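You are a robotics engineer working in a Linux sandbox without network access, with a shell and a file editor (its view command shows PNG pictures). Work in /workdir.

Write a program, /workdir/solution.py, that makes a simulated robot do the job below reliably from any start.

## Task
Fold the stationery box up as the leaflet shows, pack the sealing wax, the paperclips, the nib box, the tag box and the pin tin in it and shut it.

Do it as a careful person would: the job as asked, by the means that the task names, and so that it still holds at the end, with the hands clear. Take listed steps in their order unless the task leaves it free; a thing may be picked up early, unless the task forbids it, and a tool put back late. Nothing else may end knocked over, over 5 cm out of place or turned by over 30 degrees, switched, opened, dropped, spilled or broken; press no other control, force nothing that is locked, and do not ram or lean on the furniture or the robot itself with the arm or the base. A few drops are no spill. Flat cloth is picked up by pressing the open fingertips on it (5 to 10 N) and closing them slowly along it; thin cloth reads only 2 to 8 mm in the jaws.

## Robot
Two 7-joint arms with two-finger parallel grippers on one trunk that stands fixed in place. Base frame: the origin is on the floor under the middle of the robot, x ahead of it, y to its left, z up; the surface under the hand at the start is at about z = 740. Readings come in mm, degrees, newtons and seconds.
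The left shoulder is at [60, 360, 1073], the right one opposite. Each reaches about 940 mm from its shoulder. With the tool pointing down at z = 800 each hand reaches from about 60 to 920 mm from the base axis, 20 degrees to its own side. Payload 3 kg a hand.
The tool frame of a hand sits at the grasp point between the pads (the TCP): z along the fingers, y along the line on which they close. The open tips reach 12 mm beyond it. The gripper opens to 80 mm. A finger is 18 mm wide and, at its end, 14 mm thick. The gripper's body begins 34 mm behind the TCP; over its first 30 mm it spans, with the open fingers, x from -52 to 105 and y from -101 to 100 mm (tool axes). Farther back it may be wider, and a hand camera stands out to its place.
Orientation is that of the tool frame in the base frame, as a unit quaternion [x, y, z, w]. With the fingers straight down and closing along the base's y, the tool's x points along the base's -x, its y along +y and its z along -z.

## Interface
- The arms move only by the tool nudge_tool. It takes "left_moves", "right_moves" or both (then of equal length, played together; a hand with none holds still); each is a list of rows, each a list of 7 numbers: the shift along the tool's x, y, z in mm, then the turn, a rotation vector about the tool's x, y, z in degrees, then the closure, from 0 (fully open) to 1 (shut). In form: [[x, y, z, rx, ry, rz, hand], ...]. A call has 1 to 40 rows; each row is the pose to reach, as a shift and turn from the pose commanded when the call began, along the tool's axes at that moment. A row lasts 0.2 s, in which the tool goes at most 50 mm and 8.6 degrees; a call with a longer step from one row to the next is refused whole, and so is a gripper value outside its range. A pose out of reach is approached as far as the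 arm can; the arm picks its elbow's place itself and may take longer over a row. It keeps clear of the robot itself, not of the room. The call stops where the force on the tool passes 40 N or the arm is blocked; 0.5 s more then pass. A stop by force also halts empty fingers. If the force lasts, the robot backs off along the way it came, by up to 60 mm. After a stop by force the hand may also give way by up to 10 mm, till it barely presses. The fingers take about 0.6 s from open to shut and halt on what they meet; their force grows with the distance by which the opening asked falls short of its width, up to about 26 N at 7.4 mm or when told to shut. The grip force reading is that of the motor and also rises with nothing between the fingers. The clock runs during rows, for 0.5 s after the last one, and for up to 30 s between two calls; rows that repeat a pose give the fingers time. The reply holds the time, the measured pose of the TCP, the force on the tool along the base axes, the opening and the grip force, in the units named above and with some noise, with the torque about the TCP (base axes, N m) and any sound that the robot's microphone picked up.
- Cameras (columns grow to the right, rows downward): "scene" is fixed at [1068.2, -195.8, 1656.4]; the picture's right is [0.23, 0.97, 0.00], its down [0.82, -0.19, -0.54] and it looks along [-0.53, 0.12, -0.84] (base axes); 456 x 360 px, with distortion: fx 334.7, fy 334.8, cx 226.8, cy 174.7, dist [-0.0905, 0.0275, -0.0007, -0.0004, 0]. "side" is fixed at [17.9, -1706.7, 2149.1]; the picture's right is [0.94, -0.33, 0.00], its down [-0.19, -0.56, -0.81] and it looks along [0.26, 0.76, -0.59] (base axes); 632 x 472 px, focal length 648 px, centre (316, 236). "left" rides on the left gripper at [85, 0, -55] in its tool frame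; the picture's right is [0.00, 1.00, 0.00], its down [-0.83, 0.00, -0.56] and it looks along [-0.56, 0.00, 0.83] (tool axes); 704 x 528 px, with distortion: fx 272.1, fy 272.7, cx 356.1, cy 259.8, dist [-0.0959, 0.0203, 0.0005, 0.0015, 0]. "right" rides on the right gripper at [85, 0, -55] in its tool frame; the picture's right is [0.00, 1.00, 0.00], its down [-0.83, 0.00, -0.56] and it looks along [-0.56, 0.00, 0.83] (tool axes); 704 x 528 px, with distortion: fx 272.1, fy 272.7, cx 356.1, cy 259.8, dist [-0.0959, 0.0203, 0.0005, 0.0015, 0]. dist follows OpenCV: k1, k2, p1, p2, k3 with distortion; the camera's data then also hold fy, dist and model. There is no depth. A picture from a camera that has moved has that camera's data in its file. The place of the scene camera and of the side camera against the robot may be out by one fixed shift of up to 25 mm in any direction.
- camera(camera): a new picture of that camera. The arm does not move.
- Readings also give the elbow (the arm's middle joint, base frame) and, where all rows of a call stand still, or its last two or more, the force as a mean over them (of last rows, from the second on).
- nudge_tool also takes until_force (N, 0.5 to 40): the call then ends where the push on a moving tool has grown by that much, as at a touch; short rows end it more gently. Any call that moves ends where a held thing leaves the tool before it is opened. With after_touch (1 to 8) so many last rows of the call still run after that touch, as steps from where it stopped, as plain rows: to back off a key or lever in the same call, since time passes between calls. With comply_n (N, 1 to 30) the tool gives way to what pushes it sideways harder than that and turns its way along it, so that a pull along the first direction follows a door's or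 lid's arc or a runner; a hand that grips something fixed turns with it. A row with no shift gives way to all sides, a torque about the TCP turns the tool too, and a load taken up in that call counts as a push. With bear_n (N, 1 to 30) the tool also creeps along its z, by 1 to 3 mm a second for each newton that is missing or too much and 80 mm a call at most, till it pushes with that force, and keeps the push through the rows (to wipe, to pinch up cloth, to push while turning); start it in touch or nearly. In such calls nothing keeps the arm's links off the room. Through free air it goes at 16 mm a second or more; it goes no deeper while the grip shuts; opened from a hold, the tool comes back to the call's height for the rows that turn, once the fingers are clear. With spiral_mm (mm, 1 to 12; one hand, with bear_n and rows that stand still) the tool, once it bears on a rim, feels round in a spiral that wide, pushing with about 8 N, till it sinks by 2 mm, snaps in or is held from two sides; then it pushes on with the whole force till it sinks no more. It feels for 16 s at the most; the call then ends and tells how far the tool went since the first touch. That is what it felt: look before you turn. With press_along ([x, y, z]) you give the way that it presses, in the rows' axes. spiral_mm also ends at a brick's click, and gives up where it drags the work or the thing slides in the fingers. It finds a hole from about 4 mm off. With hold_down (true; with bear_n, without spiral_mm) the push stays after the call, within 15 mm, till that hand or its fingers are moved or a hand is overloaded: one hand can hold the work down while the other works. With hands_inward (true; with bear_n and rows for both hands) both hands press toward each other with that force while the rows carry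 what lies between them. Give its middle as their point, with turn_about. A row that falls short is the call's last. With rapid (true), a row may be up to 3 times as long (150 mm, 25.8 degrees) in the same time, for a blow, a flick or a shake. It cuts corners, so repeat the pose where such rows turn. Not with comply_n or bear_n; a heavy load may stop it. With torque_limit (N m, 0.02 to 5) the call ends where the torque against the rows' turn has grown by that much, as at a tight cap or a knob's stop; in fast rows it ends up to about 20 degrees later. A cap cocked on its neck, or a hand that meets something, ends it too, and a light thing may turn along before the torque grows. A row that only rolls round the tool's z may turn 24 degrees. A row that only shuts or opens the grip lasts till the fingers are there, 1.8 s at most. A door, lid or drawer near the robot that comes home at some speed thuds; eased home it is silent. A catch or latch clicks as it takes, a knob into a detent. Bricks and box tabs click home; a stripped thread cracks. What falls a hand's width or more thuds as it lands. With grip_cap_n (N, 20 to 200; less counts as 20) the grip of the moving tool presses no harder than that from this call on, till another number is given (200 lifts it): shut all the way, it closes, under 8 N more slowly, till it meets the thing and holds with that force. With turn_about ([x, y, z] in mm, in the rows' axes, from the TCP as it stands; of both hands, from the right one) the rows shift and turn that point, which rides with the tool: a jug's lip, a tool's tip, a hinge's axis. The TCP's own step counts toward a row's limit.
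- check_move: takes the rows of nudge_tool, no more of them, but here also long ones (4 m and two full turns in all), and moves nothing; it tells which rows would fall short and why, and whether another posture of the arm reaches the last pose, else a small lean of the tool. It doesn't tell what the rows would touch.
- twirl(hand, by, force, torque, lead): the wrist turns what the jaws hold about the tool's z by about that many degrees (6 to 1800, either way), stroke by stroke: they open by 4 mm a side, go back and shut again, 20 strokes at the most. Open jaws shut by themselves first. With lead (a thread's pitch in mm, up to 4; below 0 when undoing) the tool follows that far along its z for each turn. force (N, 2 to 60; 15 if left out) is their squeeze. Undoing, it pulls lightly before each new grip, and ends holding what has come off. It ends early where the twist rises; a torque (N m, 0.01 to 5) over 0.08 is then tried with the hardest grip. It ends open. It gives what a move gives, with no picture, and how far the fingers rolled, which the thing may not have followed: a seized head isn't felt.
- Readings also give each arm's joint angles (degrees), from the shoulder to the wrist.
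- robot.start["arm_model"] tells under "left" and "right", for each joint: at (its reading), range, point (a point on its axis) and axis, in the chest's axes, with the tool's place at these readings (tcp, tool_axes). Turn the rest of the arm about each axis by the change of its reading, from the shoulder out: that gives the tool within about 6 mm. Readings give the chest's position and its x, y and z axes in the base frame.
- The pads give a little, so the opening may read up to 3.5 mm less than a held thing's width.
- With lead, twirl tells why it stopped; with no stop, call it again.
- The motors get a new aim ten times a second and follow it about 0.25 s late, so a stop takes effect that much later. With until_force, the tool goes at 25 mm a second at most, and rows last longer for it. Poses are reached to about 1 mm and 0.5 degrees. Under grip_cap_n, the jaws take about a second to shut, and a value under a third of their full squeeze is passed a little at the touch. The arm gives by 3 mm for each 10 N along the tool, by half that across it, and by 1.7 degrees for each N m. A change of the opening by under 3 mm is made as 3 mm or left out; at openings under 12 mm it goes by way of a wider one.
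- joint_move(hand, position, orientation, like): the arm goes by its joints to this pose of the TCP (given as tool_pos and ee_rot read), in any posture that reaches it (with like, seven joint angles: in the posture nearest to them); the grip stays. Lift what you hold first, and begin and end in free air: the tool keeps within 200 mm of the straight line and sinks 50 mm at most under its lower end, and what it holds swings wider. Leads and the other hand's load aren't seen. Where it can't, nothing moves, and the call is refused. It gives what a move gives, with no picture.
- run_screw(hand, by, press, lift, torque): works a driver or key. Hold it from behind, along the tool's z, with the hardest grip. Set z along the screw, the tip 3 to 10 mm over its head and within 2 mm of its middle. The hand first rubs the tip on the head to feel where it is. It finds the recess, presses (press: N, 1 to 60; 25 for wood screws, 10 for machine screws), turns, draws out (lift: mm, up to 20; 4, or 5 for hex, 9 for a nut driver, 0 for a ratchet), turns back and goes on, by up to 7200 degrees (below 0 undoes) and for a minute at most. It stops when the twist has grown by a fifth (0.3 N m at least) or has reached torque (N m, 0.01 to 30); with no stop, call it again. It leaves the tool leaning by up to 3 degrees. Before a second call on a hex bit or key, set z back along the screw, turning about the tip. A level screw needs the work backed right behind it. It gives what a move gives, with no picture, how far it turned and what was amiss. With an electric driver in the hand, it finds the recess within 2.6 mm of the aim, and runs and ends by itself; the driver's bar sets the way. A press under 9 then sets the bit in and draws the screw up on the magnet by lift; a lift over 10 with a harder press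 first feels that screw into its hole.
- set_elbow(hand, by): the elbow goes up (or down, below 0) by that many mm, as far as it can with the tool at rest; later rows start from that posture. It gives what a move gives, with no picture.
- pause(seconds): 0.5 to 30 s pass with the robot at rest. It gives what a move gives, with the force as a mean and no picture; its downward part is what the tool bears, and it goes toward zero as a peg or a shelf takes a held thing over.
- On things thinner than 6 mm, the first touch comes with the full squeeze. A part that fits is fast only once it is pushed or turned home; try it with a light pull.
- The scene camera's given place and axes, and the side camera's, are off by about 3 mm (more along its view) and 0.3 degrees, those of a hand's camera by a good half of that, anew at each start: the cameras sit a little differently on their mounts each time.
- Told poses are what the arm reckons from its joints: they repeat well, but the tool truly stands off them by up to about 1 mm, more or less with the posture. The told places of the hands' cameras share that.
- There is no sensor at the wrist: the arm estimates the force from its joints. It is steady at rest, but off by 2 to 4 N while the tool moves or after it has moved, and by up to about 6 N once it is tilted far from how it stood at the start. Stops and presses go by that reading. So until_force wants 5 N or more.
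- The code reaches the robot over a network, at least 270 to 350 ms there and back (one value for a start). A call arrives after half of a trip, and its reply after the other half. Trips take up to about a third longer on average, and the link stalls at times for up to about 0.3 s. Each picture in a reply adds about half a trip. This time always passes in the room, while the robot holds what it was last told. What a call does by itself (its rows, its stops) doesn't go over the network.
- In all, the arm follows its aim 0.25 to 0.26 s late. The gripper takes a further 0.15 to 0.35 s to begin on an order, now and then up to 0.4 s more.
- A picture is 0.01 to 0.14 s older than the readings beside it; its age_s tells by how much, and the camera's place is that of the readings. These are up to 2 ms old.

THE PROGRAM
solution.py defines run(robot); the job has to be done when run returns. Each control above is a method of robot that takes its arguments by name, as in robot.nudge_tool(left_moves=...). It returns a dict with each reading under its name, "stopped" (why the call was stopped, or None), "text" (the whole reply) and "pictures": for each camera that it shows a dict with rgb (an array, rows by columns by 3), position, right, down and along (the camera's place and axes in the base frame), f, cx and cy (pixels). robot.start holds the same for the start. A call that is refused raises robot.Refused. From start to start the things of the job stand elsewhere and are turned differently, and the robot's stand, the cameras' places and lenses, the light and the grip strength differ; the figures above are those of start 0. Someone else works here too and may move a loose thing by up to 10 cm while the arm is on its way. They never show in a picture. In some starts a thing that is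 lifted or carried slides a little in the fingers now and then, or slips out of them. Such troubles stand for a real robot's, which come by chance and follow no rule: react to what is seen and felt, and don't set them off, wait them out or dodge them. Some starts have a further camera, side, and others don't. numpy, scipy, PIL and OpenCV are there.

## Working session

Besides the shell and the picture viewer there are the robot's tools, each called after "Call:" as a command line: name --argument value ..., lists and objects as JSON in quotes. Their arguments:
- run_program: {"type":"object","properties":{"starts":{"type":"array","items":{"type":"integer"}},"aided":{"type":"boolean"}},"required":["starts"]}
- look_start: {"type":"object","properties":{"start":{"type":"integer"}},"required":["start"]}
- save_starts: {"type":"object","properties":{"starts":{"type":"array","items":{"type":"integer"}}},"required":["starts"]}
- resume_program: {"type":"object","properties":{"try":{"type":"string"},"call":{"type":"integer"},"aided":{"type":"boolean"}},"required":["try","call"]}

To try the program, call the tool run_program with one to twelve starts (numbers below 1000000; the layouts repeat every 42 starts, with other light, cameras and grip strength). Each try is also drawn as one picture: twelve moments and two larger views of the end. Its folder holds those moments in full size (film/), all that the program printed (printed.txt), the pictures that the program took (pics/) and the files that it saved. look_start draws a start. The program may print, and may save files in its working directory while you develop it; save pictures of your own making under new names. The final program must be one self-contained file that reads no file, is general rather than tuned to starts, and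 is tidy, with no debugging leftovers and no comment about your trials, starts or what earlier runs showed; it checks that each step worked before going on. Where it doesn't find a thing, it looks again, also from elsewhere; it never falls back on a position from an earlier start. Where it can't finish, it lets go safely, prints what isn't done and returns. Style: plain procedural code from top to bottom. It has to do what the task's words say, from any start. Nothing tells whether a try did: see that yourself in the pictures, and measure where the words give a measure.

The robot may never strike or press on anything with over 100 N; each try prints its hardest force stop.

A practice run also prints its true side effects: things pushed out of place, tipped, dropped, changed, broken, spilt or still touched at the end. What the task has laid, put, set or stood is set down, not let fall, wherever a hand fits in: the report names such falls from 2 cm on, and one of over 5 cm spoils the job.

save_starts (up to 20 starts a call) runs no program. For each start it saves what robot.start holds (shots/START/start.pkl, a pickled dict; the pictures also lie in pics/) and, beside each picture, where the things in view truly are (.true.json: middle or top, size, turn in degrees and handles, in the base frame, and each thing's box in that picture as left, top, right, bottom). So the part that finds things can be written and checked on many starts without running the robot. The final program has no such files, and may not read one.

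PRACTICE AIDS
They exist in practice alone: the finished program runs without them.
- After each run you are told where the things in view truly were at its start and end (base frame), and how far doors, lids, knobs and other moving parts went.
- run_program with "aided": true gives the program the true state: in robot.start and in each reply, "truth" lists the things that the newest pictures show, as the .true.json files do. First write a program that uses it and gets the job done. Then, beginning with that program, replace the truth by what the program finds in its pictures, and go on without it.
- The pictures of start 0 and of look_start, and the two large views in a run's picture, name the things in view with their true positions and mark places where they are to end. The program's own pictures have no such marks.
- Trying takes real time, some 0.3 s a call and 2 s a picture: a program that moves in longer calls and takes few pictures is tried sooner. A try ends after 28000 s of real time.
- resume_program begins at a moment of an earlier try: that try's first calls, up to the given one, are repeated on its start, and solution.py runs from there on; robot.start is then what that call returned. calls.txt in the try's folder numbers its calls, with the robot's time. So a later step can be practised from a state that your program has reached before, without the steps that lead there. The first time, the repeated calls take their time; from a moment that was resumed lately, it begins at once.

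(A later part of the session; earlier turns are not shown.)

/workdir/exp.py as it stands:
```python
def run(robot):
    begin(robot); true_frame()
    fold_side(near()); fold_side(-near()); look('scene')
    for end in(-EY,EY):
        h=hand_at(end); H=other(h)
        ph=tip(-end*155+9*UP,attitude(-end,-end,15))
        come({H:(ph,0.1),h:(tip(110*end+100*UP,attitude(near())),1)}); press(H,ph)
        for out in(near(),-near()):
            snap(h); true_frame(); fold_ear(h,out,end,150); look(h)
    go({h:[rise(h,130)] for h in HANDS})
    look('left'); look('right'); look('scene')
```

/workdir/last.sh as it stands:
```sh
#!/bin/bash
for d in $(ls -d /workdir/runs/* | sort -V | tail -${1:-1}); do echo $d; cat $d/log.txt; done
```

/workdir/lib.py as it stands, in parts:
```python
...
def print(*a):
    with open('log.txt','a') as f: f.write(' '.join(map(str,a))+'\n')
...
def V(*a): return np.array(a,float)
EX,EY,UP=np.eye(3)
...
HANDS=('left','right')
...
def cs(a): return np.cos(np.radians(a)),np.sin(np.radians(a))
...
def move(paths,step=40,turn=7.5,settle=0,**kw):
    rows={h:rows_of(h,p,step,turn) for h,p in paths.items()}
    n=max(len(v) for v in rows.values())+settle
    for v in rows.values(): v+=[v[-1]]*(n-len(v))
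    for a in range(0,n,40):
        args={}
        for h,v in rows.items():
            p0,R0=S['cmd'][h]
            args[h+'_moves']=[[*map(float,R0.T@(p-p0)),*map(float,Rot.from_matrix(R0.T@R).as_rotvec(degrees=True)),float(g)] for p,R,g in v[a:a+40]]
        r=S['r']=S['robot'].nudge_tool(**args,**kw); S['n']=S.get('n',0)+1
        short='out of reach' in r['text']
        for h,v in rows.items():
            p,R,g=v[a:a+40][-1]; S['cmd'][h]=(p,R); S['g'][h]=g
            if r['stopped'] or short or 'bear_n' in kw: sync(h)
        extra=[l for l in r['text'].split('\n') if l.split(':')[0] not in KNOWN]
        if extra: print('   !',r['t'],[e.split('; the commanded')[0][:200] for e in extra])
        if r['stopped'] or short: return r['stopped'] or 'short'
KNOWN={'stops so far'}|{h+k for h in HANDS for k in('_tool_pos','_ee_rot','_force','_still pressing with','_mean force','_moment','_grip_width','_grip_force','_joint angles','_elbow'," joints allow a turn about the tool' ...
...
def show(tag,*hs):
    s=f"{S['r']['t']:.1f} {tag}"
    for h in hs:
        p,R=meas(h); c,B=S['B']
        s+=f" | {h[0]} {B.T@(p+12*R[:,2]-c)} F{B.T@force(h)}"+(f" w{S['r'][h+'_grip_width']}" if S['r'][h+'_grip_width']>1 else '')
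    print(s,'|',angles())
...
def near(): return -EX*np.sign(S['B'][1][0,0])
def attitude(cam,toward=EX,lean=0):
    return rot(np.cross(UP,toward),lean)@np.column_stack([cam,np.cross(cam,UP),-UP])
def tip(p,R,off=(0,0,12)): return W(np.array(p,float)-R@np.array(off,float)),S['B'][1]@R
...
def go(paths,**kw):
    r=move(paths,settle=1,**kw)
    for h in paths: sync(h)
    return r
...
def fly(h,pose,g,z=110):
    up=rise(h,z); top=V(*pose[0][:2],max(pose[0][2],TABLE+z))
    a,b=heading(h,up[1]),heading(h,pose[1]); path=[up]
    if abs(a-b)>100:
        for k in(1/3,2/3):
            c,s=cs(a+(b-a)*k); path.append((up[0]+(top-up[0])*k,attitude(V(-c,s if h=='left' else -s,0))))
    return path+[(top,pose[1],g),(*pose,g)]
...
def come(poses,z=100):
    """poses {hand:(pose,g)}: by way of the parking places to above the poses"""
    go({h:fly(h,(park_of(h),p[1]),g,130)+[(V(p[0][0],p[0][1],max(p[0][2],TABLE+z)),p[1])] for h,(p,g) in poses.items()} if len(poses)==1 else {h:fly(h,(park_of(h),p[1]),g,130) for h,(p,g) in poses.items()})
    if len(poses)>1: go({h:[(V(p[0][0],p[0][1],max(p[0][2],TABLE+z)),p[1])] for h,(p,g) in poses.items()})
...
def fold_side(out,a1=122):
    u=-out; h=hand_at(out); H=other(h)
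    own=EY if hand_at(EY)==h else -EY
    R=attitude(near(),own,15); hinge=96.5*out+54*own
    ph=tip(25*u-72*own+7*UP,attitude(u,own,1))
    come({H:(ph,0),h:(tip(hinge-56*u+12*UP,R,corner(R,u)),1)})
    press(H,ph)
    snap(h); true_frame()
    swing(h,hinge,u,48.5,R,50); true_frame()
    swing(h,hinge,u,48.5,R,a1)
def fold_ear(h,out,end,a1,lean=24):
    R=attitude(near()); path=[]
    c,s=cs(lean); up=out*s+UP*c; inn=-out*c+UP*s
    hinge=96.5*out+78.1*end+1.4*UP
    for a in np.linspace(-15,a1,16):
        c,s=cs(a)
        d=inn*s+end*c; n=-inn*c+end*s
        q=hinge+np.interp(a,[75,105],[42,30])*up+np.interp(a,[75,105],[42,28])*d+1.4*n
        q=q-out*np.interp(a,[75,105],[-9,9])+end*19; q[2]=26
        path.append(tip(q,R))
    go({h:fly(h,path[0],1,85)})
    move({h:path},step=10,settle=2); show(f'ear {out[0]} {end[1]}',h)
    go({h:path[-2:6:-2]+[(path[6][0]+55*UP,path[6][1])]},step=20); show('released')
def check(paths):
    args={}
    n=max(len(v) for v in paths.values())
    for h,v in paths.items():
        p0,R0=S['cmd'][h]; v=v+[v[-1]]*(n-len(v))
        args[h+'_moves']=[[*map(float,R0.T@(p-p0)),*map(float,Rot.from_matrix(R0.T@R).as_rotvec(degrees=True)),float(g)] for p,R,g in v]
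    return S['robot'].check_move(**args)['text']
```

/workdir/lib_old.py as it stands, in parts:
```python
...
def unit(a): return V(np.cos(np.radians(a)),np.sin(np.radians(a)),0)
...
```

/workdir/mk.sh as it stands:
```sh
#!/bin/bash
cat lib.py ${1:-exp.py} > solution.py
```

```bash
cd /workdir && ./last.sh; tail -2 runs/023_start0/calls.txt | cut -c1-150
```

```text
/workdir/runs/023_start0
12.6 hold | r [25.2 -70.2 3.5] F[-6.5 -5.6 22.3] w79.0 | @556,-34,-8
19.2 swing 50 | l [-132.3 40.4 35.2] F[-0.0 0.3 0.2] | @560,-34,-9 ls=8
20.7 released | @560,-34,-9 ls=8
   ! 26.7 ['left hand out of reach, approached as far as the arm can: row 17 (row 17: the arm would meet the other arm; short by 5.0 mm and 0.0 degrees)']
26.7 swing 122 | l [-128.3 40.4 39.5] F[-6.5 2.2 1.7] | @562,-35,-9 ls=60
   ! 27.8 ['left hand out of reach, approached as far as the arm can: row 1 (row 1: the arm would meet the other arm; short by 12.0 mm and 0.0 degrees)']
27.8 released | @562,-35,-9 ls=61
   ! 28.8 ['left hand out of reach, approached as far as the arm can: row 1 (row 1: the arm would meet the other arm; short by 32.0 mm and 0.0 degrees)']
   ! 33.0 ['right hand out of reach, approached as far as the arm can: row 15 (row 15: joint 7 at its end (1 is at the shoulder); short by 7.0 mm and 9.0 degrees)']
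37.0 hold | l [-23.8 71.1 2.9] F[-7.1 3.5 22.4] w79.7 | @578,-39,-9 ls=30 rs=1
   ! 38.8 ['right hand out of reach, approached as far as the arm can: row 1 (row 1: joint 7 at its end (1 is at the shoulder); short by 8.0 mm and 7.0 degrees)']
   ! 40.0 ['right hand out of reach, approached as far as the arm can: row 1 (row 1: joint 7 at its end (1 is at the shoulder); short by 7.0 mm and 6.0 degrees)']
40.0 swing 50 | r [86.2 -50.8 64.6] F[0.2 0.4 -1.1] | @578,-39,-9 ls=30 rs=1
   ! 41.1 ['right hand out of reach, approached as far as the arm can: row 1 (row 1: joint 7 at its end (1 is at the shoulder); short by 8.0 mm and 7.0 degrees)']
41.1 released | @578,-39,-9 ls=30 rs=1
   ! 42.3 ['right hand out of reach, approached as far as the arm can: row 1 (row 1: joint 7 at its end (1 is at the shoulder); short by 8.0 mm and 7.0 degrees)']
   ! 43.4 ['right hand out of reach, approached as far as the arm can: row 1 (row 1: joint 7 at its end (1 is at the shoulder); short by 7.0 mm and 6.0 degrees)']
43.4 swing 122 | r [86.1 -50.9 64.6] F[0.5 0.5 -1.4] | @578,-39,-9 ls=30 rs=1
   ! 44.5 ['right hand out of reach, approached as far as the arm can: row 1 (row 1: joint 7 at its end (1 is at the shoulder); short by 2.0 mm and 7.0 degrees)']
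44.5 released | @578,-39,-9 ls=30 rs=1
   seen scene @578,-39,-9 ls=30 rs=1
   ! 46.3 ['right hand out of reach, approached as far as the arm can: row 1 (row 1: joint 7 at its end (1 is at the shoulder); short by 4.0 mm and 0.0 degrees)']
   ! 47.9 ['right hand out of reach, approached as far as the arm can: row 1 (row 1: joint 7 at its end (1 is at the shoulder); short by 9.0 mm and 7.0 degrees)']
53.6 hold | l [-0.3 155.6 4.8] F[-6.1 -0.2 21.6] w72.6 | @578,-39,-9 rs=1
   ! 55.6 ['right hand out of reach, approached as far as the arm can: row 2 (row 2: joint 7 at its end (1 is at the shoulder); short by 21.0 mm and 7.0 degrees)']
   ! 56.7 ['right hand out of reach, approached as far as the arm can: row 1 (row 1: joint 7 at its end (1 is at the shoulder); short by 10.0 mm and 3.0 degrees)']
56.7 ear -1.0 -1.0 | r [86.0 -50.7 87.1] F[1.8 -0.3 -0.4] | @578,-39,-9 rs=1
   ! 57.8 ['right hand out of reach, approached as far as the arm can: row 1 (row 1: joint 7 at its end (1 is at the shoulder); short by 16.0 mm and 7.0 degrees)']
57.8 released | @578,-39,-9 rs=1
   seen right @578,-39,-9 rs=1
   ! 60.4 ['right hand out of reach, approached as far as the arm can: row 2 (row 2: joint 7 at its end (1 is at the shoulder); short by 9.0 mm and 7.0 degrees)']
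   ! 61.5 ['right hand out of reach, approached as far as the arm can: row 1 (row 1: joint 7 at its end (1 is at the shoulder); short by 10.0 mm and 6.0 degrees)']
61.5 ear 1.0 -1.0 | r [86.0 -50.7 87.1] F[1.8 -0.2 -0.3] | @578,-39,-9 rs=1
   ! 62.6 ['right hand out of reach, approached as far as the arm can: row 1 (row 1: joint 7 at its end (1 is at the shoulder); short by 6.0 mm and 7.0 degrees)']
62.6 released | @578,-39,-9 rs=1
   seen right @578,-39,-9 rs=1
   ! 64.4 ['right hand out of reach, approached as far as the arm can: row 1 (row 1: joint 7 at its end (1 is at the shoulder); short by 10.0 mm and 0.0 degrees)']
   ! 66.1 ['right hand out of reach, approached as far as the arm can: row 1 (row 1: joint 7 at its end (1 is at the shoulder); short by 6.0 mm and 7.0 degrees)']
   ! 67.3 ['right hand out of reach, approached as far as the arm can: row 1 (row 1: joint 7 at its end (1 is at the shoulder); short by 7.0 mm and 7.0 degrees)']
69.6 hold | r [88.5 -52.2 66.3] F[2.0 0.0 -0.5] w72.0 | @578,-39,-9 rs=1
78.8 ear -1.0 1.0 | l [-85.6 73.7 25.4] F[1.0 -0.5 2.0] | @578,-39,-9 ls=30 rs=1
81.3 released | @578,-39,-9 ls=30 rs=1
   seen left @578,-39,-9 ls=30 rs=1
   ! 84.8 ['stopped in row 7 (left hand): the force on the tool passed its limit at 56 N (the readings are from after the stop) (hand on the other arm)']
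   ! 87.0 ['stopped in row 7 (left hand): the force on the tool passed its limit at 45 N (the readings are from after the stop) (hand on the other arm)']
87.0 ear 1.0 1.0 | l [93.4 123.3 52.9] F[-0.1 0.4 0.9] | @578,-39,-9 rs=1
89.8 released | @578,-39,-9 rs=1
   seen left @578,-39,-9 rs=1
   seen left @578,-39,-9 rs=1
   seen right @578,-39,-9 rs=1
   seen scene @578,-39,-9 rs=1
54 92.9 s camera
55 93.6 s camera
```

```bash
cd /workdir && python3 - <<'E'
s=open('lib.py').read()
s=s.replace("""    ph=tip(25*u-72*own+7*UP,attitude(u,own,1))
    come({H:(ph,0),""","""    ph,g=(tip(45*u-45*own+9*UP,attitude(-own,-own,20)),0.25) if out@near()>0 else (tip(25*u-72*own+7*UP,attitude(u,own,1)),0)
    come({H:(ph,g),""")
s=s.replace("hinge=96.5*out+54*own","hinge=96.5*out+60*own")
s=s.replace("        if r['stopped'] or short: return r['stopped'] or 'short'","""        if short or (r['stopped'] and 'until_force' not in kw):
            for h in HANDS: print('    ',h,'elbow',r[h+'_elbow'],'q',r[h+'_joint angles'])
            show('ABORT',*HANDS); raise Abort
        if r['stopped']: return r['stopped']""")
s=s.replace("S={}\n","S={}\nclass Abort(Exception): pass\ndef run(robot):\n    try: main(robot)\n    except Abort: pass\n")
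open('lib.py','w').write(s)
E
sed -i 's/^def run(robot)/def main(robot)/' exp.py; ./mk.sh
```

```text
(no output)
```

Call:
run_program --starts '[0]' --aided true

```text
start 0: the program ran to its end; ended at 87 s after 35 calls; force stops 1, the hardest at 40 N; side effects: vr box lid is still touched; vr box right front ear is still touched; picture: runs/024_start0/film.png
truly, at the start (base frame, mm): stationery box middle [556.0, -35.0, 741.0], turned -8.0 degrees; sealing wax middle [571.0, -381.0, 749.0], turned -118.0 degrees; stationery box inside top [556.0, -33.0, 743.0], turned -8.0 degrees; paperclips middle [728.0, -227.0, 750.0], turned -100.0 degrees; nib box middle [554.0, 385.0, 749.0], turned 87.0 degrees; tag box middle [782.0, 302.0, 749.0], turned -51.0 degrees; pin tin middle [695.0, -416.0, 750.0], turned -120.0 degrees; stationery box lid middle [586.0, 169.0, 741.0], turned to 0.0 degrees (shut 90.0, open 0.0); stationery box back wall middle [571.0, 70.0, 741.0], turned to -0.0 degrees (shut 90.0, open 0.0); stationery box left lid wing middle [477.0, 188.0, 741.0], turned to 0.0 degrees (shut 90.0, open 0.0); stationery box left back ear middle [452.0, 87.0, 741.0], turned to 0.0 degrees (shut 90.0, open 0.0); stationery box inner wall middle [532.0, -193.0, 741.0], turned to 0.0 degrees (shut 90.0, open 0.0); stationery box lid flap middle [599.0, 264.0, 741.0], turned to 0.0 degrees (shut 90.0, open 0.0); stationery box wall top middle [536.0, -166.0, 741.0], turned to -0.0 degrees (shut 90.0, open 0.0); stationery box right lid wing middle [695.0, 156.0, 741.0], turned to 0.0 degrees (shut 90.0, open 0.0); stationery box right back ear middle [690.0, 52.0, 741.0], turned to 0.0 degrees (shut 90.0, open 0.0)
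truly, at the end (base frame, mm): stationery box middle [553.0, -26.0, 742.0], turned -12.0 degrees; sealing wax middle [571.0, -381.0, 749.0], turned -118.0 degrees; stationery box inside top [553.0, -25.0, 743.0], turned -12.0 degrees; paperclips middle [728.0, -227.0, 750.0], turned -100.0 degrees; nib box middle [554.0, 385.0, 749.0], turned 87.0 degrees; tag box middle [782.0, 302.0, 749.0], turned -51.0 degrees; pin tin middle [695.0, -416.0, 750.0], turned -120.0 degrees; stationery box right front ear middle [619.0, -147.0, 769.0], turned to 28.3 degrees (shut 90.0, open 0.0); stationery box back wall middle [575.0, 77.0, 742.0], turned to -0.1 degrees (shut 90.0, open 0.0); stationery box lid middle [597.0, 175.0, 741.0], turned to 0.1 degrees (shut 90.0, open 0.0); stationery box wall top middle [525.0, -157.0, 742.0], turned to -0.0 degrees (shut 90.0, open 0.0); stationery box right back ear middle [676.0, 54.0, 764.0], turned to 0.0 degrees (shut 90.0, open 0.0); stationery box front wall middle [531.0, -130.0, 742.0], turned to 0.1 degrees (shut 90.0, open 0.0); stationery box inner wall middle [519.0, -183.0, 742.0], turned to -0.0 degrees (shut 90.0, open 0.0); stationery box right lid wing middle [705.0, 155.0, 742.0], turned to 0.1 degrees (shut 90.0, open 0.0); stationery box left back ear middle [469.0, 99.0, 762.0], turned to 0.0 degrees (shut 90.0, open 0.0)
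truly, parts that move: stationery box lid turns from 90 (shut) to 0 (open) degrees: 0 at the start, 0 to 0.1 on the way, 0.1 at the end; stationery box back wall turns from 90 (shut) to 0 (open) degrees: -0 at the start, -0.1 to -0 on the way, -0.1 at the end; stationery box left lid wing turns from 90 (shut) to 0 (open) degrees: 0 at the start, 0 to 0.1 on the way, 0.1 at the end; stationery box left back ear turns from 90 (shut) to 0 (open) degrees: 0 at the start, 0 to 0 on the way, 0 at the end; stationery box inner wall turns from 90 (shut) to 0 (open) degrees: 0 at the start, 0 to 0 on the way, -0 at the end; stationery box lid flap turns from 90 (shut) to 0 (open) degrees: 0 at the start, 0 to 0 on the way, -0 at the end; stationery box wall top turns from 90 (shut) to 0 (open) degrees: -0 at the start, -0 to -0 on the way, -0 at the end; stationery box right lid wing turns from 90 (shut) to 0 (open) degrees: 0 at the start, 0 to 0.1 on the way, 0.1 at the end
```

```bash
cd /workdir && ./last.sh; tail -1 runs/024_start0/calls.txt | cut -c1-150
```

```text
/workdir/runs/024_start0
10.0 hold | r [45.2 -44.8 6.0] F[-4.8 -3.3 21.2] w59.8 | @556,-35,-8
16.7 swing 50 | l [-135.4 47.0 35.0] F[-9.9 2.8 2.6] | @560,-35,-9 ls=42
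18.2 released | @560,-35,-9 ls=17
26.4 swing 122 | l [-86.0 45.3 37.8] F[-4.3 -0.6 3.3] | @561,-35,-9 ls=120
28.7 released | @561,-35,-9 ls=61
39.6 hold | l [-23.9 71.1 2.7] F[-7.1 2.3 21.6] w79.7 | @560,-36,-9 ls=61
46.1 swing 50 | r [136.9 -48.9 37.7] F[10.9 -4.4 1.3] | @559,-37,-10 ls=61 rs=45
47.6 released | @559,-37,-10 ls=61 rs=19
56.0 swing 122 | r [86.3 -46.9 38.3] F[3.9 -2.1 2.4] | @560,-37,-10 ls=61 rs=122
58.3 released | @560,-37,-10 ls=61 rs=63
   seen scene @560,-37,-10 ls=61 rs=63
69.2 hold | l [0.6 154.8 4.8] F[-7.0 1.2 22.9] w72.0 | @560,-37,-10
76.9 ear -1.0 -1.0 | r [-84.9 -74.2 26.4] F[2.1 -2.3 0.6] | @556,-34,-12 lfe=126 ls=67
79.3 released | @556,-34,-12 lfe=66
   seen right @556,-34,-12 lfe=66
   ! 86.3 ['stopped in row 9 (left hand): the force on the tool passed its limit at 40 N (the readings are from after the stop)']
     left elbow [320.1, 332.0, 1267.9] q [-0.5, 39.4, 21.9, 119.9, 3.1, 21.1, -86.3]
     right elbow [277.2, -235.1, 1283.1] q [35.2, 35.8, -16.4, 116.5, 20.3, 30.2, 16.2]
86.3 ABORT | l [0.5 156.1 4.9] F[-1.4 1.9 6.4] w72.0 | r [93.3 -125.8 31.2] F[1.1 -0.5 1.4] | @553,-26,-12 rfe=29
35 86.3 s nudge_tool
```

```bash
cd /workdir && python3 - <<'E'
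s=open('lib.py').read()
a=s.index('def fold_ear'); b=s.index('def check')
s=s[:a]+'''def unit(v): return v/np.linalg.norm(v)
def fold_ear(h,out,end,a1,lean=27):
    R=attitude(near(),unit(28*out+18*end),32); path=[]
    c,s=cs(lean); up=out*s+UP*c; inn=-out*c+UP*s
    hinge=96.5*out+78.1*end+1.4*UP
    pts=[V(x,y,12) for x in(-9,9) for y in(-14,14)]
    mid=np.mean(pts,0)
    for a in np.linspace(-20,a1,18):
        c,s=cs(a)
        d=inn*s+end*c; n=-inn*c+end*s
        gap=1.4+max((R@(mid-p))@n for p in pts)
        path.append(tip(hinge+26*up+38*d+gap*n,R))
    go({h:fly(h,path[0],1,85)})
    move({h:path},step=10,settle=2); show(f'ear {out[0]} {end[1]}',h)
    go({h:path[-2:6:-2]+[(path[6][0]+55*UP,path[6][1])]},step=20); show('released')
'''+s[b:]
open('lib.py','w').write(s)
E
sed -i 's/press(H,ph)$/press(H,ph,16)/' exp.py; ./mk.sh
```

```text
(no output)
```

Call:
run_program --starts '[0]' --aided true

```text
start 0: the program ran to its end; ended at 122 s after 48 calls; force stops 0; side effects: vr box inner is still touched; picture: runs/025_start0/film.png
truly, at the start (base frame, mm): stationery box middle [556.0, -35.0, 741.0], turned -8.0 degrees; sealing wax middle [571.0, -381.0, 749.0], turned -118.0 degrees; stationery box inside top [556.0, -33.0, 743.0], turned -8.0 degrees; paperclips middle [728.0, -227.0, 750.0], turned -100.0 degrees; nib box middle [554.0, 385.0, 749.0], turned 87.0 degrees; tag box middle [782.0, 302.0, 749.0], turned -51.0 degrees; pin tin middle [695.0, -416.0, 750.0], turned -120.0 degrees; stationery box lid middle [586.0, 169.0, 741.0], turned to 0.0 degrees (shut 90.0, open 0.0); stationery box back wall middle [571.0, 70.0, 741.0], turned to -0.0 degrees (shut 90.0, open 0.0); stationery box left lid wing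 middle [477.0, 188.0, 741.0], turned to 0.0 degrees (shut 90.0, open 0.0); stationery box left back ear middle [452.0, 87.0, 741.0], turned to 0.0 degrees (shut 90.0, open 0.0); stationery box inner wall middle [532.0, -193.0, 741.0], turned to 0.0 degrees (shut 90.0, open 0.0); stationery box lid flap middle [599.0, 264.0, 741.0], turned to 0.0 degrees (shut 90.0, open 0.0); stationery box wall top middle [536.0, -166.0, 741.0], turned to -0.0 degrees (shut 90.0, open 0.0); stationery box right lid wing middle [695.0, 156.0, 741.0], turned to 0.0 degrees (shut 90.0, open 0.0); stationery box right back ear middle [690.0, 52.0, 741.0], turned to 0.0 degrees (shut 90.0, open 0.0)
truly, at the end (base frame, mm): stationery box middle [561.0, -37.0, 742.0], turned -10.0 degrees; sealing wax middle [571.0, -381.0, 749.0], turned -118.0 degrees; stationery box inside top [562.0, -36.0, 743.0], turned -10.0 degrees; paperclips middle [728.0, -227.0, 750.0], turned -100.0 degrees; nib box middle [554.0, 385.0, 749.0], turned 87.0 degrees; tag box middle [782.0, 302.0, 749.0], turned -51.0 degrees; pin tin middle [695.0, -416.0, 750.0], turned -120.0 degrees; stationery box inner wall middle [533.0, -195.0, 741.0], turned to 0.1 degrees (shut 90.0, open 0.0); stationery box wall top middle [538.0, -168.0, 741.0], turned to -0.1 degrees (shut 90.0, open 0.0); stationery box front wall middle [543.0, -141.0, 742.0], turned to 0.0 degrees (shut 90.0, open 0.0); stationery box right back ear middle [688.0, 47.0, 762.0], turned to 0.0 degrees (shut 90.0, open 0.0); stationery box right front ear middle [631.0, -135.0, 777.0], turned to 78.0 degrees (shut 90.0, open 0.0); stationery box left front ear middle [462.0, -105.0, 777.0], turned to 78.3 degrees (shut 90.0, open 0.0); stationery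 box right lid wing middle [707.0, 150.0, 742.0], turned to 0.0 degrees (shut 90.0, open 0.0); stationery box right side middle [669.0, -56.0, 762.0], turned to 57.0 degrees (shut 90.0, open 0.0); stationery box back wall middle [580.0, 67.0, 742.0], turned to -0.1 degrees (shut 90.0, open 0.0)
truly, parts that move: stationery box lid turns from 90 (shut) to 0 (open) degrees: 0 at the start, 0 to 0 on the way, 0 at the end; stationery box back wall turns from 90 (shut) to 0 (open) degrees: -0 at the start, -0.1 to -0 on the way, -0.1 at the end; stationery box left lid wing turns from 90 (shut) to 0 (open) degrees: 0 at the start, 0 to 0.1 on the way, 0.1 at the end; stationery box left back ear turns from 90 (shut) to 0 (open) degrees: 0 at the start, 0 to 148.9 on the way, 78.7 at the end; stationery box inner wall turns from 90 (shut) to 0 (open) degrees: 0 at the start, 0 to 0.1 on the way, 0.1 at the end; stationery box lid flap turns from 90 (shut) to 0 (open) degrees: 0 at the start, 0 to 0 on the way, 0 at the end; stationery box wall top turns from 90 (shut) to 0 (open) degrees: -0 at the start, -0.1 to -0 on the way, -0.1 at the end; stationery box right lid wing turns from 90 (shut) to 0 (open) degrees: 0 at the start, 0 to 0 on the way, 0 at the end
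```

```bash
cd /workdir && ./last.sh | tail -n +12; tail -1 runs/025_start0/calls.txt | cut -c1-150
```

```text
   seen scene @559,-37,-10 ls=61 rs=62
69.2 hold | l [0.1 154.9 4.9] F[-5.1 1.1 16.1] w72.0 | @559,-37,-10
79.1 ear -1.0 -1.0 | r [-79.9 -52.3 40.2] F[2.3 -1.1 -1.0] | @561,-37,-10 lfe=149 ls=58
81.8 released | @561,-37,-10 lfe=78 ls=56
   seen right @561,-37,-10 lfe=78 ls=56
91.3 ear 1.0 -1.0 | r [79.4 -52.5 39.1] F[2.4 0.5 0.1] | @560,-37,-10 rfe=148 rs=59
94.0 released | @560,-37,-10 rfe=78
   seen right @560,-37,-10 rfe=78
104.8 hold | r [0.4 -154.0 5.1] F[-1.8 0.5 15.9] w72.0 | @560,-37,-10 lfe=78 rfe=78
114.8 ear -1.0 1.0 | l [-79.8 52.8 39.8] F[-0.4 1.7 1.7] | @561,-37,-10 lbe=149 lfe=78 ls=58 rfe=78
117.6 released | @561,-37,-10 lbe=79 lfe=78 ls=56 rfe=78
   seen left @561,-37,-10 lbe=79 lfe=78 ls=56 rfe=78
   ! 121.7 ['left hand out of reach, approached as far as the arm can: row 9 (row 9: the arm is stretched; short by 4.0 mm and 1.0 degrees)']
     left elbow [361.9, 236.9, 1076.9] q [30.0, 77.0, -32.8, 33.8, 50.9, 100.3, 0.7]
     right elbow [184.0, -103.0, 1232.9] q [78.3, 51.8, -56.6, 129.6, 91.6, 50.7, -124.9]
121.7 ABORT | l [127.4 108.8 75.7] F[1.4 0.1 -0.2] | r [2.1 -154.0 5.2] F[-0.8 -0.1 16.2] w72.0 | @561,-37,-10 lfe=78 rfe=78 rs=57
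48 121.7 s nudge_tool
```

```bash
cd /workdir; echo ------; cat lib.py; echo ------; cat exp.py; cat mk.sh last.sh
```

```text
------
import numpy as np, cv2, json
from scipy.spatial.transform import Rotation as Rot
S={}
class Abort(Exception): pass
def run(robot):
    try: main(robot)
    except Abort: pass
def print(*a):
    with open('log.txt','a') as f: f.write(' '.join(map(str,a))+'\n')
np.set_printoptions(suppress=True,linewidth=200,formatter={'float_kind':lambda x:f'{x:.1f}'})
def V(*a): return np.array(a,float)
EX,EY,UP=np.eye(3)
TABLE=740
HANDS=('left','right')
def other(h): return HANDS[h=='left']
def rot(axis,a): return Rot.from_rotvec(np.radians(a)*np.array(axis,float)).as_matrix()
def cs(a): return np.cos(np.radians(a)),np.sin(np.radians(a))
def meas(h): return np.array(S['r'][h+'_tool_pos'],float), Rot.from_quat(S['r'][h+'_ee_rot']).as_matrix()
def force(h): return np.array(S['r'][h+'_force'],float)
def sync(h): S['cmd'][h]=meas(h)
def begin(robot):
    S['robot']=robot; S['r']=robot.start
    if 'left_tool_pos' not in S['r']: S['r']=robot.pause(seconds=0.5)
    S['cmd']={h:meas(h) for h in HANDS}
    S['g']={h:(1. if S['r'][h+'_grip_width']<2 else max(0,round(1-S['r'][h+'_grip_width']/80,3))) for h in HANDS}
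def rows_of(h,path,step,turn):
    p0,R0=S['cmd'][h]; out=[]
    for p,R,*g in path:
        w=Rot.from_matrix(R@R0.T).as_rotvec()
        n=int(max(1,np.ceil(np.linalg.norm(p-p0)/step),np.ceil(np.degrees(np.linalg.norm(w))/turn)))
        gg=g[0] if g else (out[-1][2] if out else S['g'][h])
        out+=[(p0+(p-p0)*k/n,Rot.from_rotvec(w*k/n).as_matrix()@R0,gg) for k in range(1,n+1)]
        p0,R0=p,R
    return out
def move(paths,step=40,turn=7.5,settle=0,**kw):
    rows={h:rows_of(h,p,step,turn) for h,p in paths.items()}
    n=max(len(v) for v in rows.values())+settle
    for v in rows.values(): v+=[v[-1]]*(n-len(v))
    for a in range(0,n,40):
        args={}
        for h,v in rows.items():
            p0,R0=S['cmd'][h]
            args[h+'_moves']=[[*map(float,R0.T@(p-p0)),*map(float,Rot.from_matrix(R0.T@R).as_rotvec(degrees=True)),float(g)] for p,R,g in v[a:a+40]]
        r=S['r']=S['robot'].nudge_tool(**args,**kw); S['n']=S.get('n',0)+1
        short='out of reach' in r['text']
        for h,v in rows.items():
            p,R,g=v[a:a+40][-1]; S['cmd'][h]=(p,R); S['g'][h]=g
            if r['stopped'] or short or 'bear_n' in kw: sync(h)
        extra=[l for l in r['text'].split('\n') if l.split(':')[0] not in KNOWN]
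        if extra: print('   !',r['t'],[e.split('; the commanded')[0][:200] for e in extra])
        if short or (r['stopped'] and 'until_force' not in kw):
            for h in HANDS: print('    ',h,'elbow',r[h+'_elbow'],'q',r[h+'_joint angles'])
            show('ABORT',*HANDS); raise Abort
        if r['stopped']: return r['stopped']
KNOWN={'stops so far'}|{h+k for h in HANDS for k in('_tool_pos','_ee_rot','_force','_still pressing with','_mean force','_moment','_grip_width','_grip_force','_joint angles','_elbow'," joints allow a turn about the tool's z of")}|{'t','chest position','chest axes'}
def snap(c):
    r=S['robot'].camera(camera=c); S['last_truth']=r.get('truth'); return r['pictures'][c]
def angles(tr=None):
    tr=tr if tr is not None else S['r'].get('truth',[])
    o=[]
    for t in tr or []:
        n=t['name'].replace('stationery box ','')
        if 'now' in t and abs(t['now'])>=0.5: o.append(''.join(w[0] for w in n.split())+('p' if n=='lid flap' else '')+f"={t['now']:.0f}")
        elif n=='stationery box': o.append(f"@{t['centre'][0]:.0f},{t['centre'][1]:.0f},{t['yaw']:.0f}"+(f",tilt{t['tilt']}" if t['tilt'] else ''))
    return ' '.join(sorted(o))
def look(c):
    snap(c); print('   seen',c,angles(S['last_truth']))
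def W(p): return S['B'][0]+S['B'][1]@np.array(p,float)
def show(tag,*hs):
    s=f"{S['r']['t']:.1f} {tag}"
    for h in hs:
        p,R=meas(h); c,B=S['B']
        s+=f" | {h[0]} {B.T@(p+12*R[:,2]-c)} F{B.T@force(h)}"+(f" w{S['r'][h+'_grip_width']}" if S['r'][h+'_grip_width']>1 else '')
    print(s,'|',angles())
def frame(x,y,yaw): S['B']=(V(x,y,TABLE),rot(UP,yaw))
def true_frame():
    tr={t['name'].replace('stationery box ',''):t for t in S['r']['truth']}
    if 'stationery box' not in tr: return
    c=np.array(tr['stationery box']['centre'][:2]); y0=tr['stationery box']['yaw']
    P={'back wall':(0,81.5),'front wall':(0,-81.5),'left side':(-96.5,0),'right side':(96.5,0)}
    a=[(0,0)]+[P[n] for n in P if n in tr]; b=[c]+[tr[n]['pivot'][:2] for n in P if n in tr]
    a=np.array(a,float);b=np.array(b,float);a0=a-a.mean(0);b0=b-b.mean(0)
    yaw=np.degrees(np.arctan2((a0[:,0]*b0[:,1]-a0[:,1]*b0[:,0]).sum(),(a0*b0).sum())) if len(a)>2 else y0
    c=b.mean(0)-rot(UP,yaw)[:2,:2]@a.mean(0)
    frame(c[0],c[1],yaw)
def hand_at(d): return 'left' if (S['B'][1]@d)[1]>0 else 'right'
def near(): return -EX*np.sign(S['B'][1][0,0])
def attitude(cam,toward=EX,lean=0):
    return rot(np.cross(UP,toward),lean)@np.column_stack([cam,np.cross(cam,UP),-UP])
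def tip(p,R,off=(0,0,12)): return W(np.array(p,float)-R@np.array(off,float)),S['B'][1]@R
def where(h,off=(0,0,12)):
    p,R=meas(h); return S['B'][1].T@(p+R@np.array(off,float)-S['B'][0])
def along(h,d): return [float(x) for x in S['cmd'][h][1].T@S['B'][1]@np.array(d,float)]
def corner(R,u,w=0):
    return max((V(x,y,12) for x in(-9,9) for y in(-14-w/2,14+w/2)),key=lambda o:(R@o)@(u-UP))
def go(paths,**kw):
    r=move(paths,settle=1,**kw)
    for h in paths: sync(h)
    return r
def rise(h,z):
    p,R=S['cmd'][h]; return (V(p[0],p[1],max(p[2],TABLE+z)),R)
def heading(h,R):
    s=1 if h=='left' else -1
    return (np.degrees(np.arctan2(s*R[1,0],-R[0,0]))+100)%360-100
def fly(h,pose,g,z=110):
    up=rise(h,z); top=V(*pose[0][:2],max(pose[0][2],TABLE+z))
    a,b=heading(h,up[1]),heading(h,pose[1]); path=[up]
    if abs(a-b)>100:
        for k in(1/3,2/3):
            c,s=cs(a+(b-a)*k); path.append((up[0]+(top-up[0])*k,attitude(V(-c,s if h=='left' else -s,0))))
    return path+[(top,pose[1],g),(*pose,g)]
def hold(h,n=25):
    move({h:[S['cmd'][h]]*7},bear_n=n,hold_down=True,press_along=along(h,-UP))
def park_of(h,z=140):
    return W((EY if hand_at(EY)==h else -EY)*210+z*UP)
def come(poses,z=100):
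    """poses {hand:(pose,g)}: by way of the parking places to above the poses"""
    go({h:fly(h,(park_of(h),p[1]),g,130)+[(V(p[0][0],p[0][1],max(p[0][2],TABLE+z)),p[1])] for h,(p,g) in poses.items()} if len(poses)==1 else {h:fly(h,(park_of(h),p[1]),g,130) for h,(p,g) in poses.items()})
    if len(poses)>1: go({h:[(V(p[0][0],p[0][1],max(p[0][2],TABLE+z)),p[1])] for h,(p,g) in poses.items()})
def press(H,pose,n=22):
    go({H:[pose]}); hold(H,n); show('hold',H)
def arc(hinge,u,R,radii,angles_):
    off=corner(R,u)
    return [tip(hinge+r*(-u*cs(a)[0]+UP*cs(a)[1])-0.3*UP,R,off) for r,a in zip(radii,angles_)]
def swing(h,hinge,u,L,R,last,r_end=None):
    off=corner(R,u); out=hinge-u*(L+8)
    go({h:[tip(out+12*UP,R,off),tip(out+3*u+0.3*UP,R,off)]},step=20)
    A=np.array([0,0,*np.linspace(0,last,int(last/5)+1)])
    move({h:arc(hinge,u,R,np.interp(A,[60,110],[L-7,r_end or L-9]),A)},step=7,settle=1); show(f'swing {last}',h)
    back=[a for a in(110,90) if a<last]
    go({h:arc(hinge,u,R,[L-8]*len(back),back)+[tip(out+L*0.6*UP,R,off)]},step=15); show('released')
def fold_side(out,a1=122):
    u=-out; h=hand_at(out); H=other(h)
    own=EY if hand_at(EY)==h else -EY
    R=attitude(near(),own,15); hinge=96.5*out+60*own
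    ph,g=(tip(45*u-45*own+9*UP,attitude(-own,-own,20)),0.25) if out@near()>0 else (tip(25*u-72*own+7*UP,attitude(u,own,1)),0)
    come({H:(ph,g),h:(tip(hinge-56*u+12*UP,R,corner(R,u)),1)})
    press(H,ph)
    snap(h); true_frame()
    swing(h,hinge,u,48.5,R,50); true_frame()
    swing(h,hinge,u,48.5,R,a1)
def unit(v): return v/np.linalg.norm(v)
def fold_ear(h,out,end,a1,lean=27):
    R=attitude(near(),unit(28*out+18*end),32); path=[]
    c,s=cs(lean); up=out*s+UP*c; inn=-out*c+UP*s
    hinge=96.5*out+78.1*end+1.4*UP
    pts=[V(x,y,12) for x in(-9,9) for y in(-14,14)]
    mid=np.mean(pts,0)
    for a in np.linspace(-20,a1,18):
        c,s=cs(a)
        d=inn*s+end*c; n=-inn*c+end*s
        gap=1.4+max((R@(mid-p))@n for p in pts)
        path.append(tip(hinge+26*up+38*d+gap*n,R))
    go({h:fly(h,path[0],1,85)})
    move({h:path},step=10,settle=2); show(f'ear {out[0]} {end[1]}',h)
    go({h:path[-2:6:-2]+[(path[6][0]+55*UP,path[6][1])]},step=20); show('released')
def check(paths):
    args={}
    n=max(len(v) for v in paths.values())
    for h,v in paths.items():
        p0,R0=S['cmd'][h]; v=v+[v[-1]]*(n-len(v))
        args[h+'_moves']=[[*map(float,R0.T@(p-p0)),*map(float,Rot.from_matrix(R0.T@R).as_rotvec(degrees=True)),float(g)] for p,R,g in v]
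    return S['robot'].check_move(**args)['text']
------
def main(robot):
    begin(robot); true_frame()
    fold_side(near()); fold_side(-near()); look('scene')
    for end in(-EY,EY):
        h=hand_at(end); H=other(h)
        ph=tip(-end*155+9*UP,attitude(-end,-end,15))
        come({H:(ph,0.1),h:(tip(110*end+100*UP,attitude(near())),1)}); press(H,ph,16)
        for out in(near(),-near()):
            snap(h); true_frame(); fold_ear(h,out,end,150); look(h)
    go({h:[rise(h,130)] for h in HANDS})
    look('left'); look('right'); look('scene')
#!/bin/bash
cat lib.py ${1:-exp.py} > solution.py
#!/bin/bash
for d in $(ls -d /workdir/runs/* | sort -V | tail -${1:-1}); do echo $d; cat $d/log.txt; done
```

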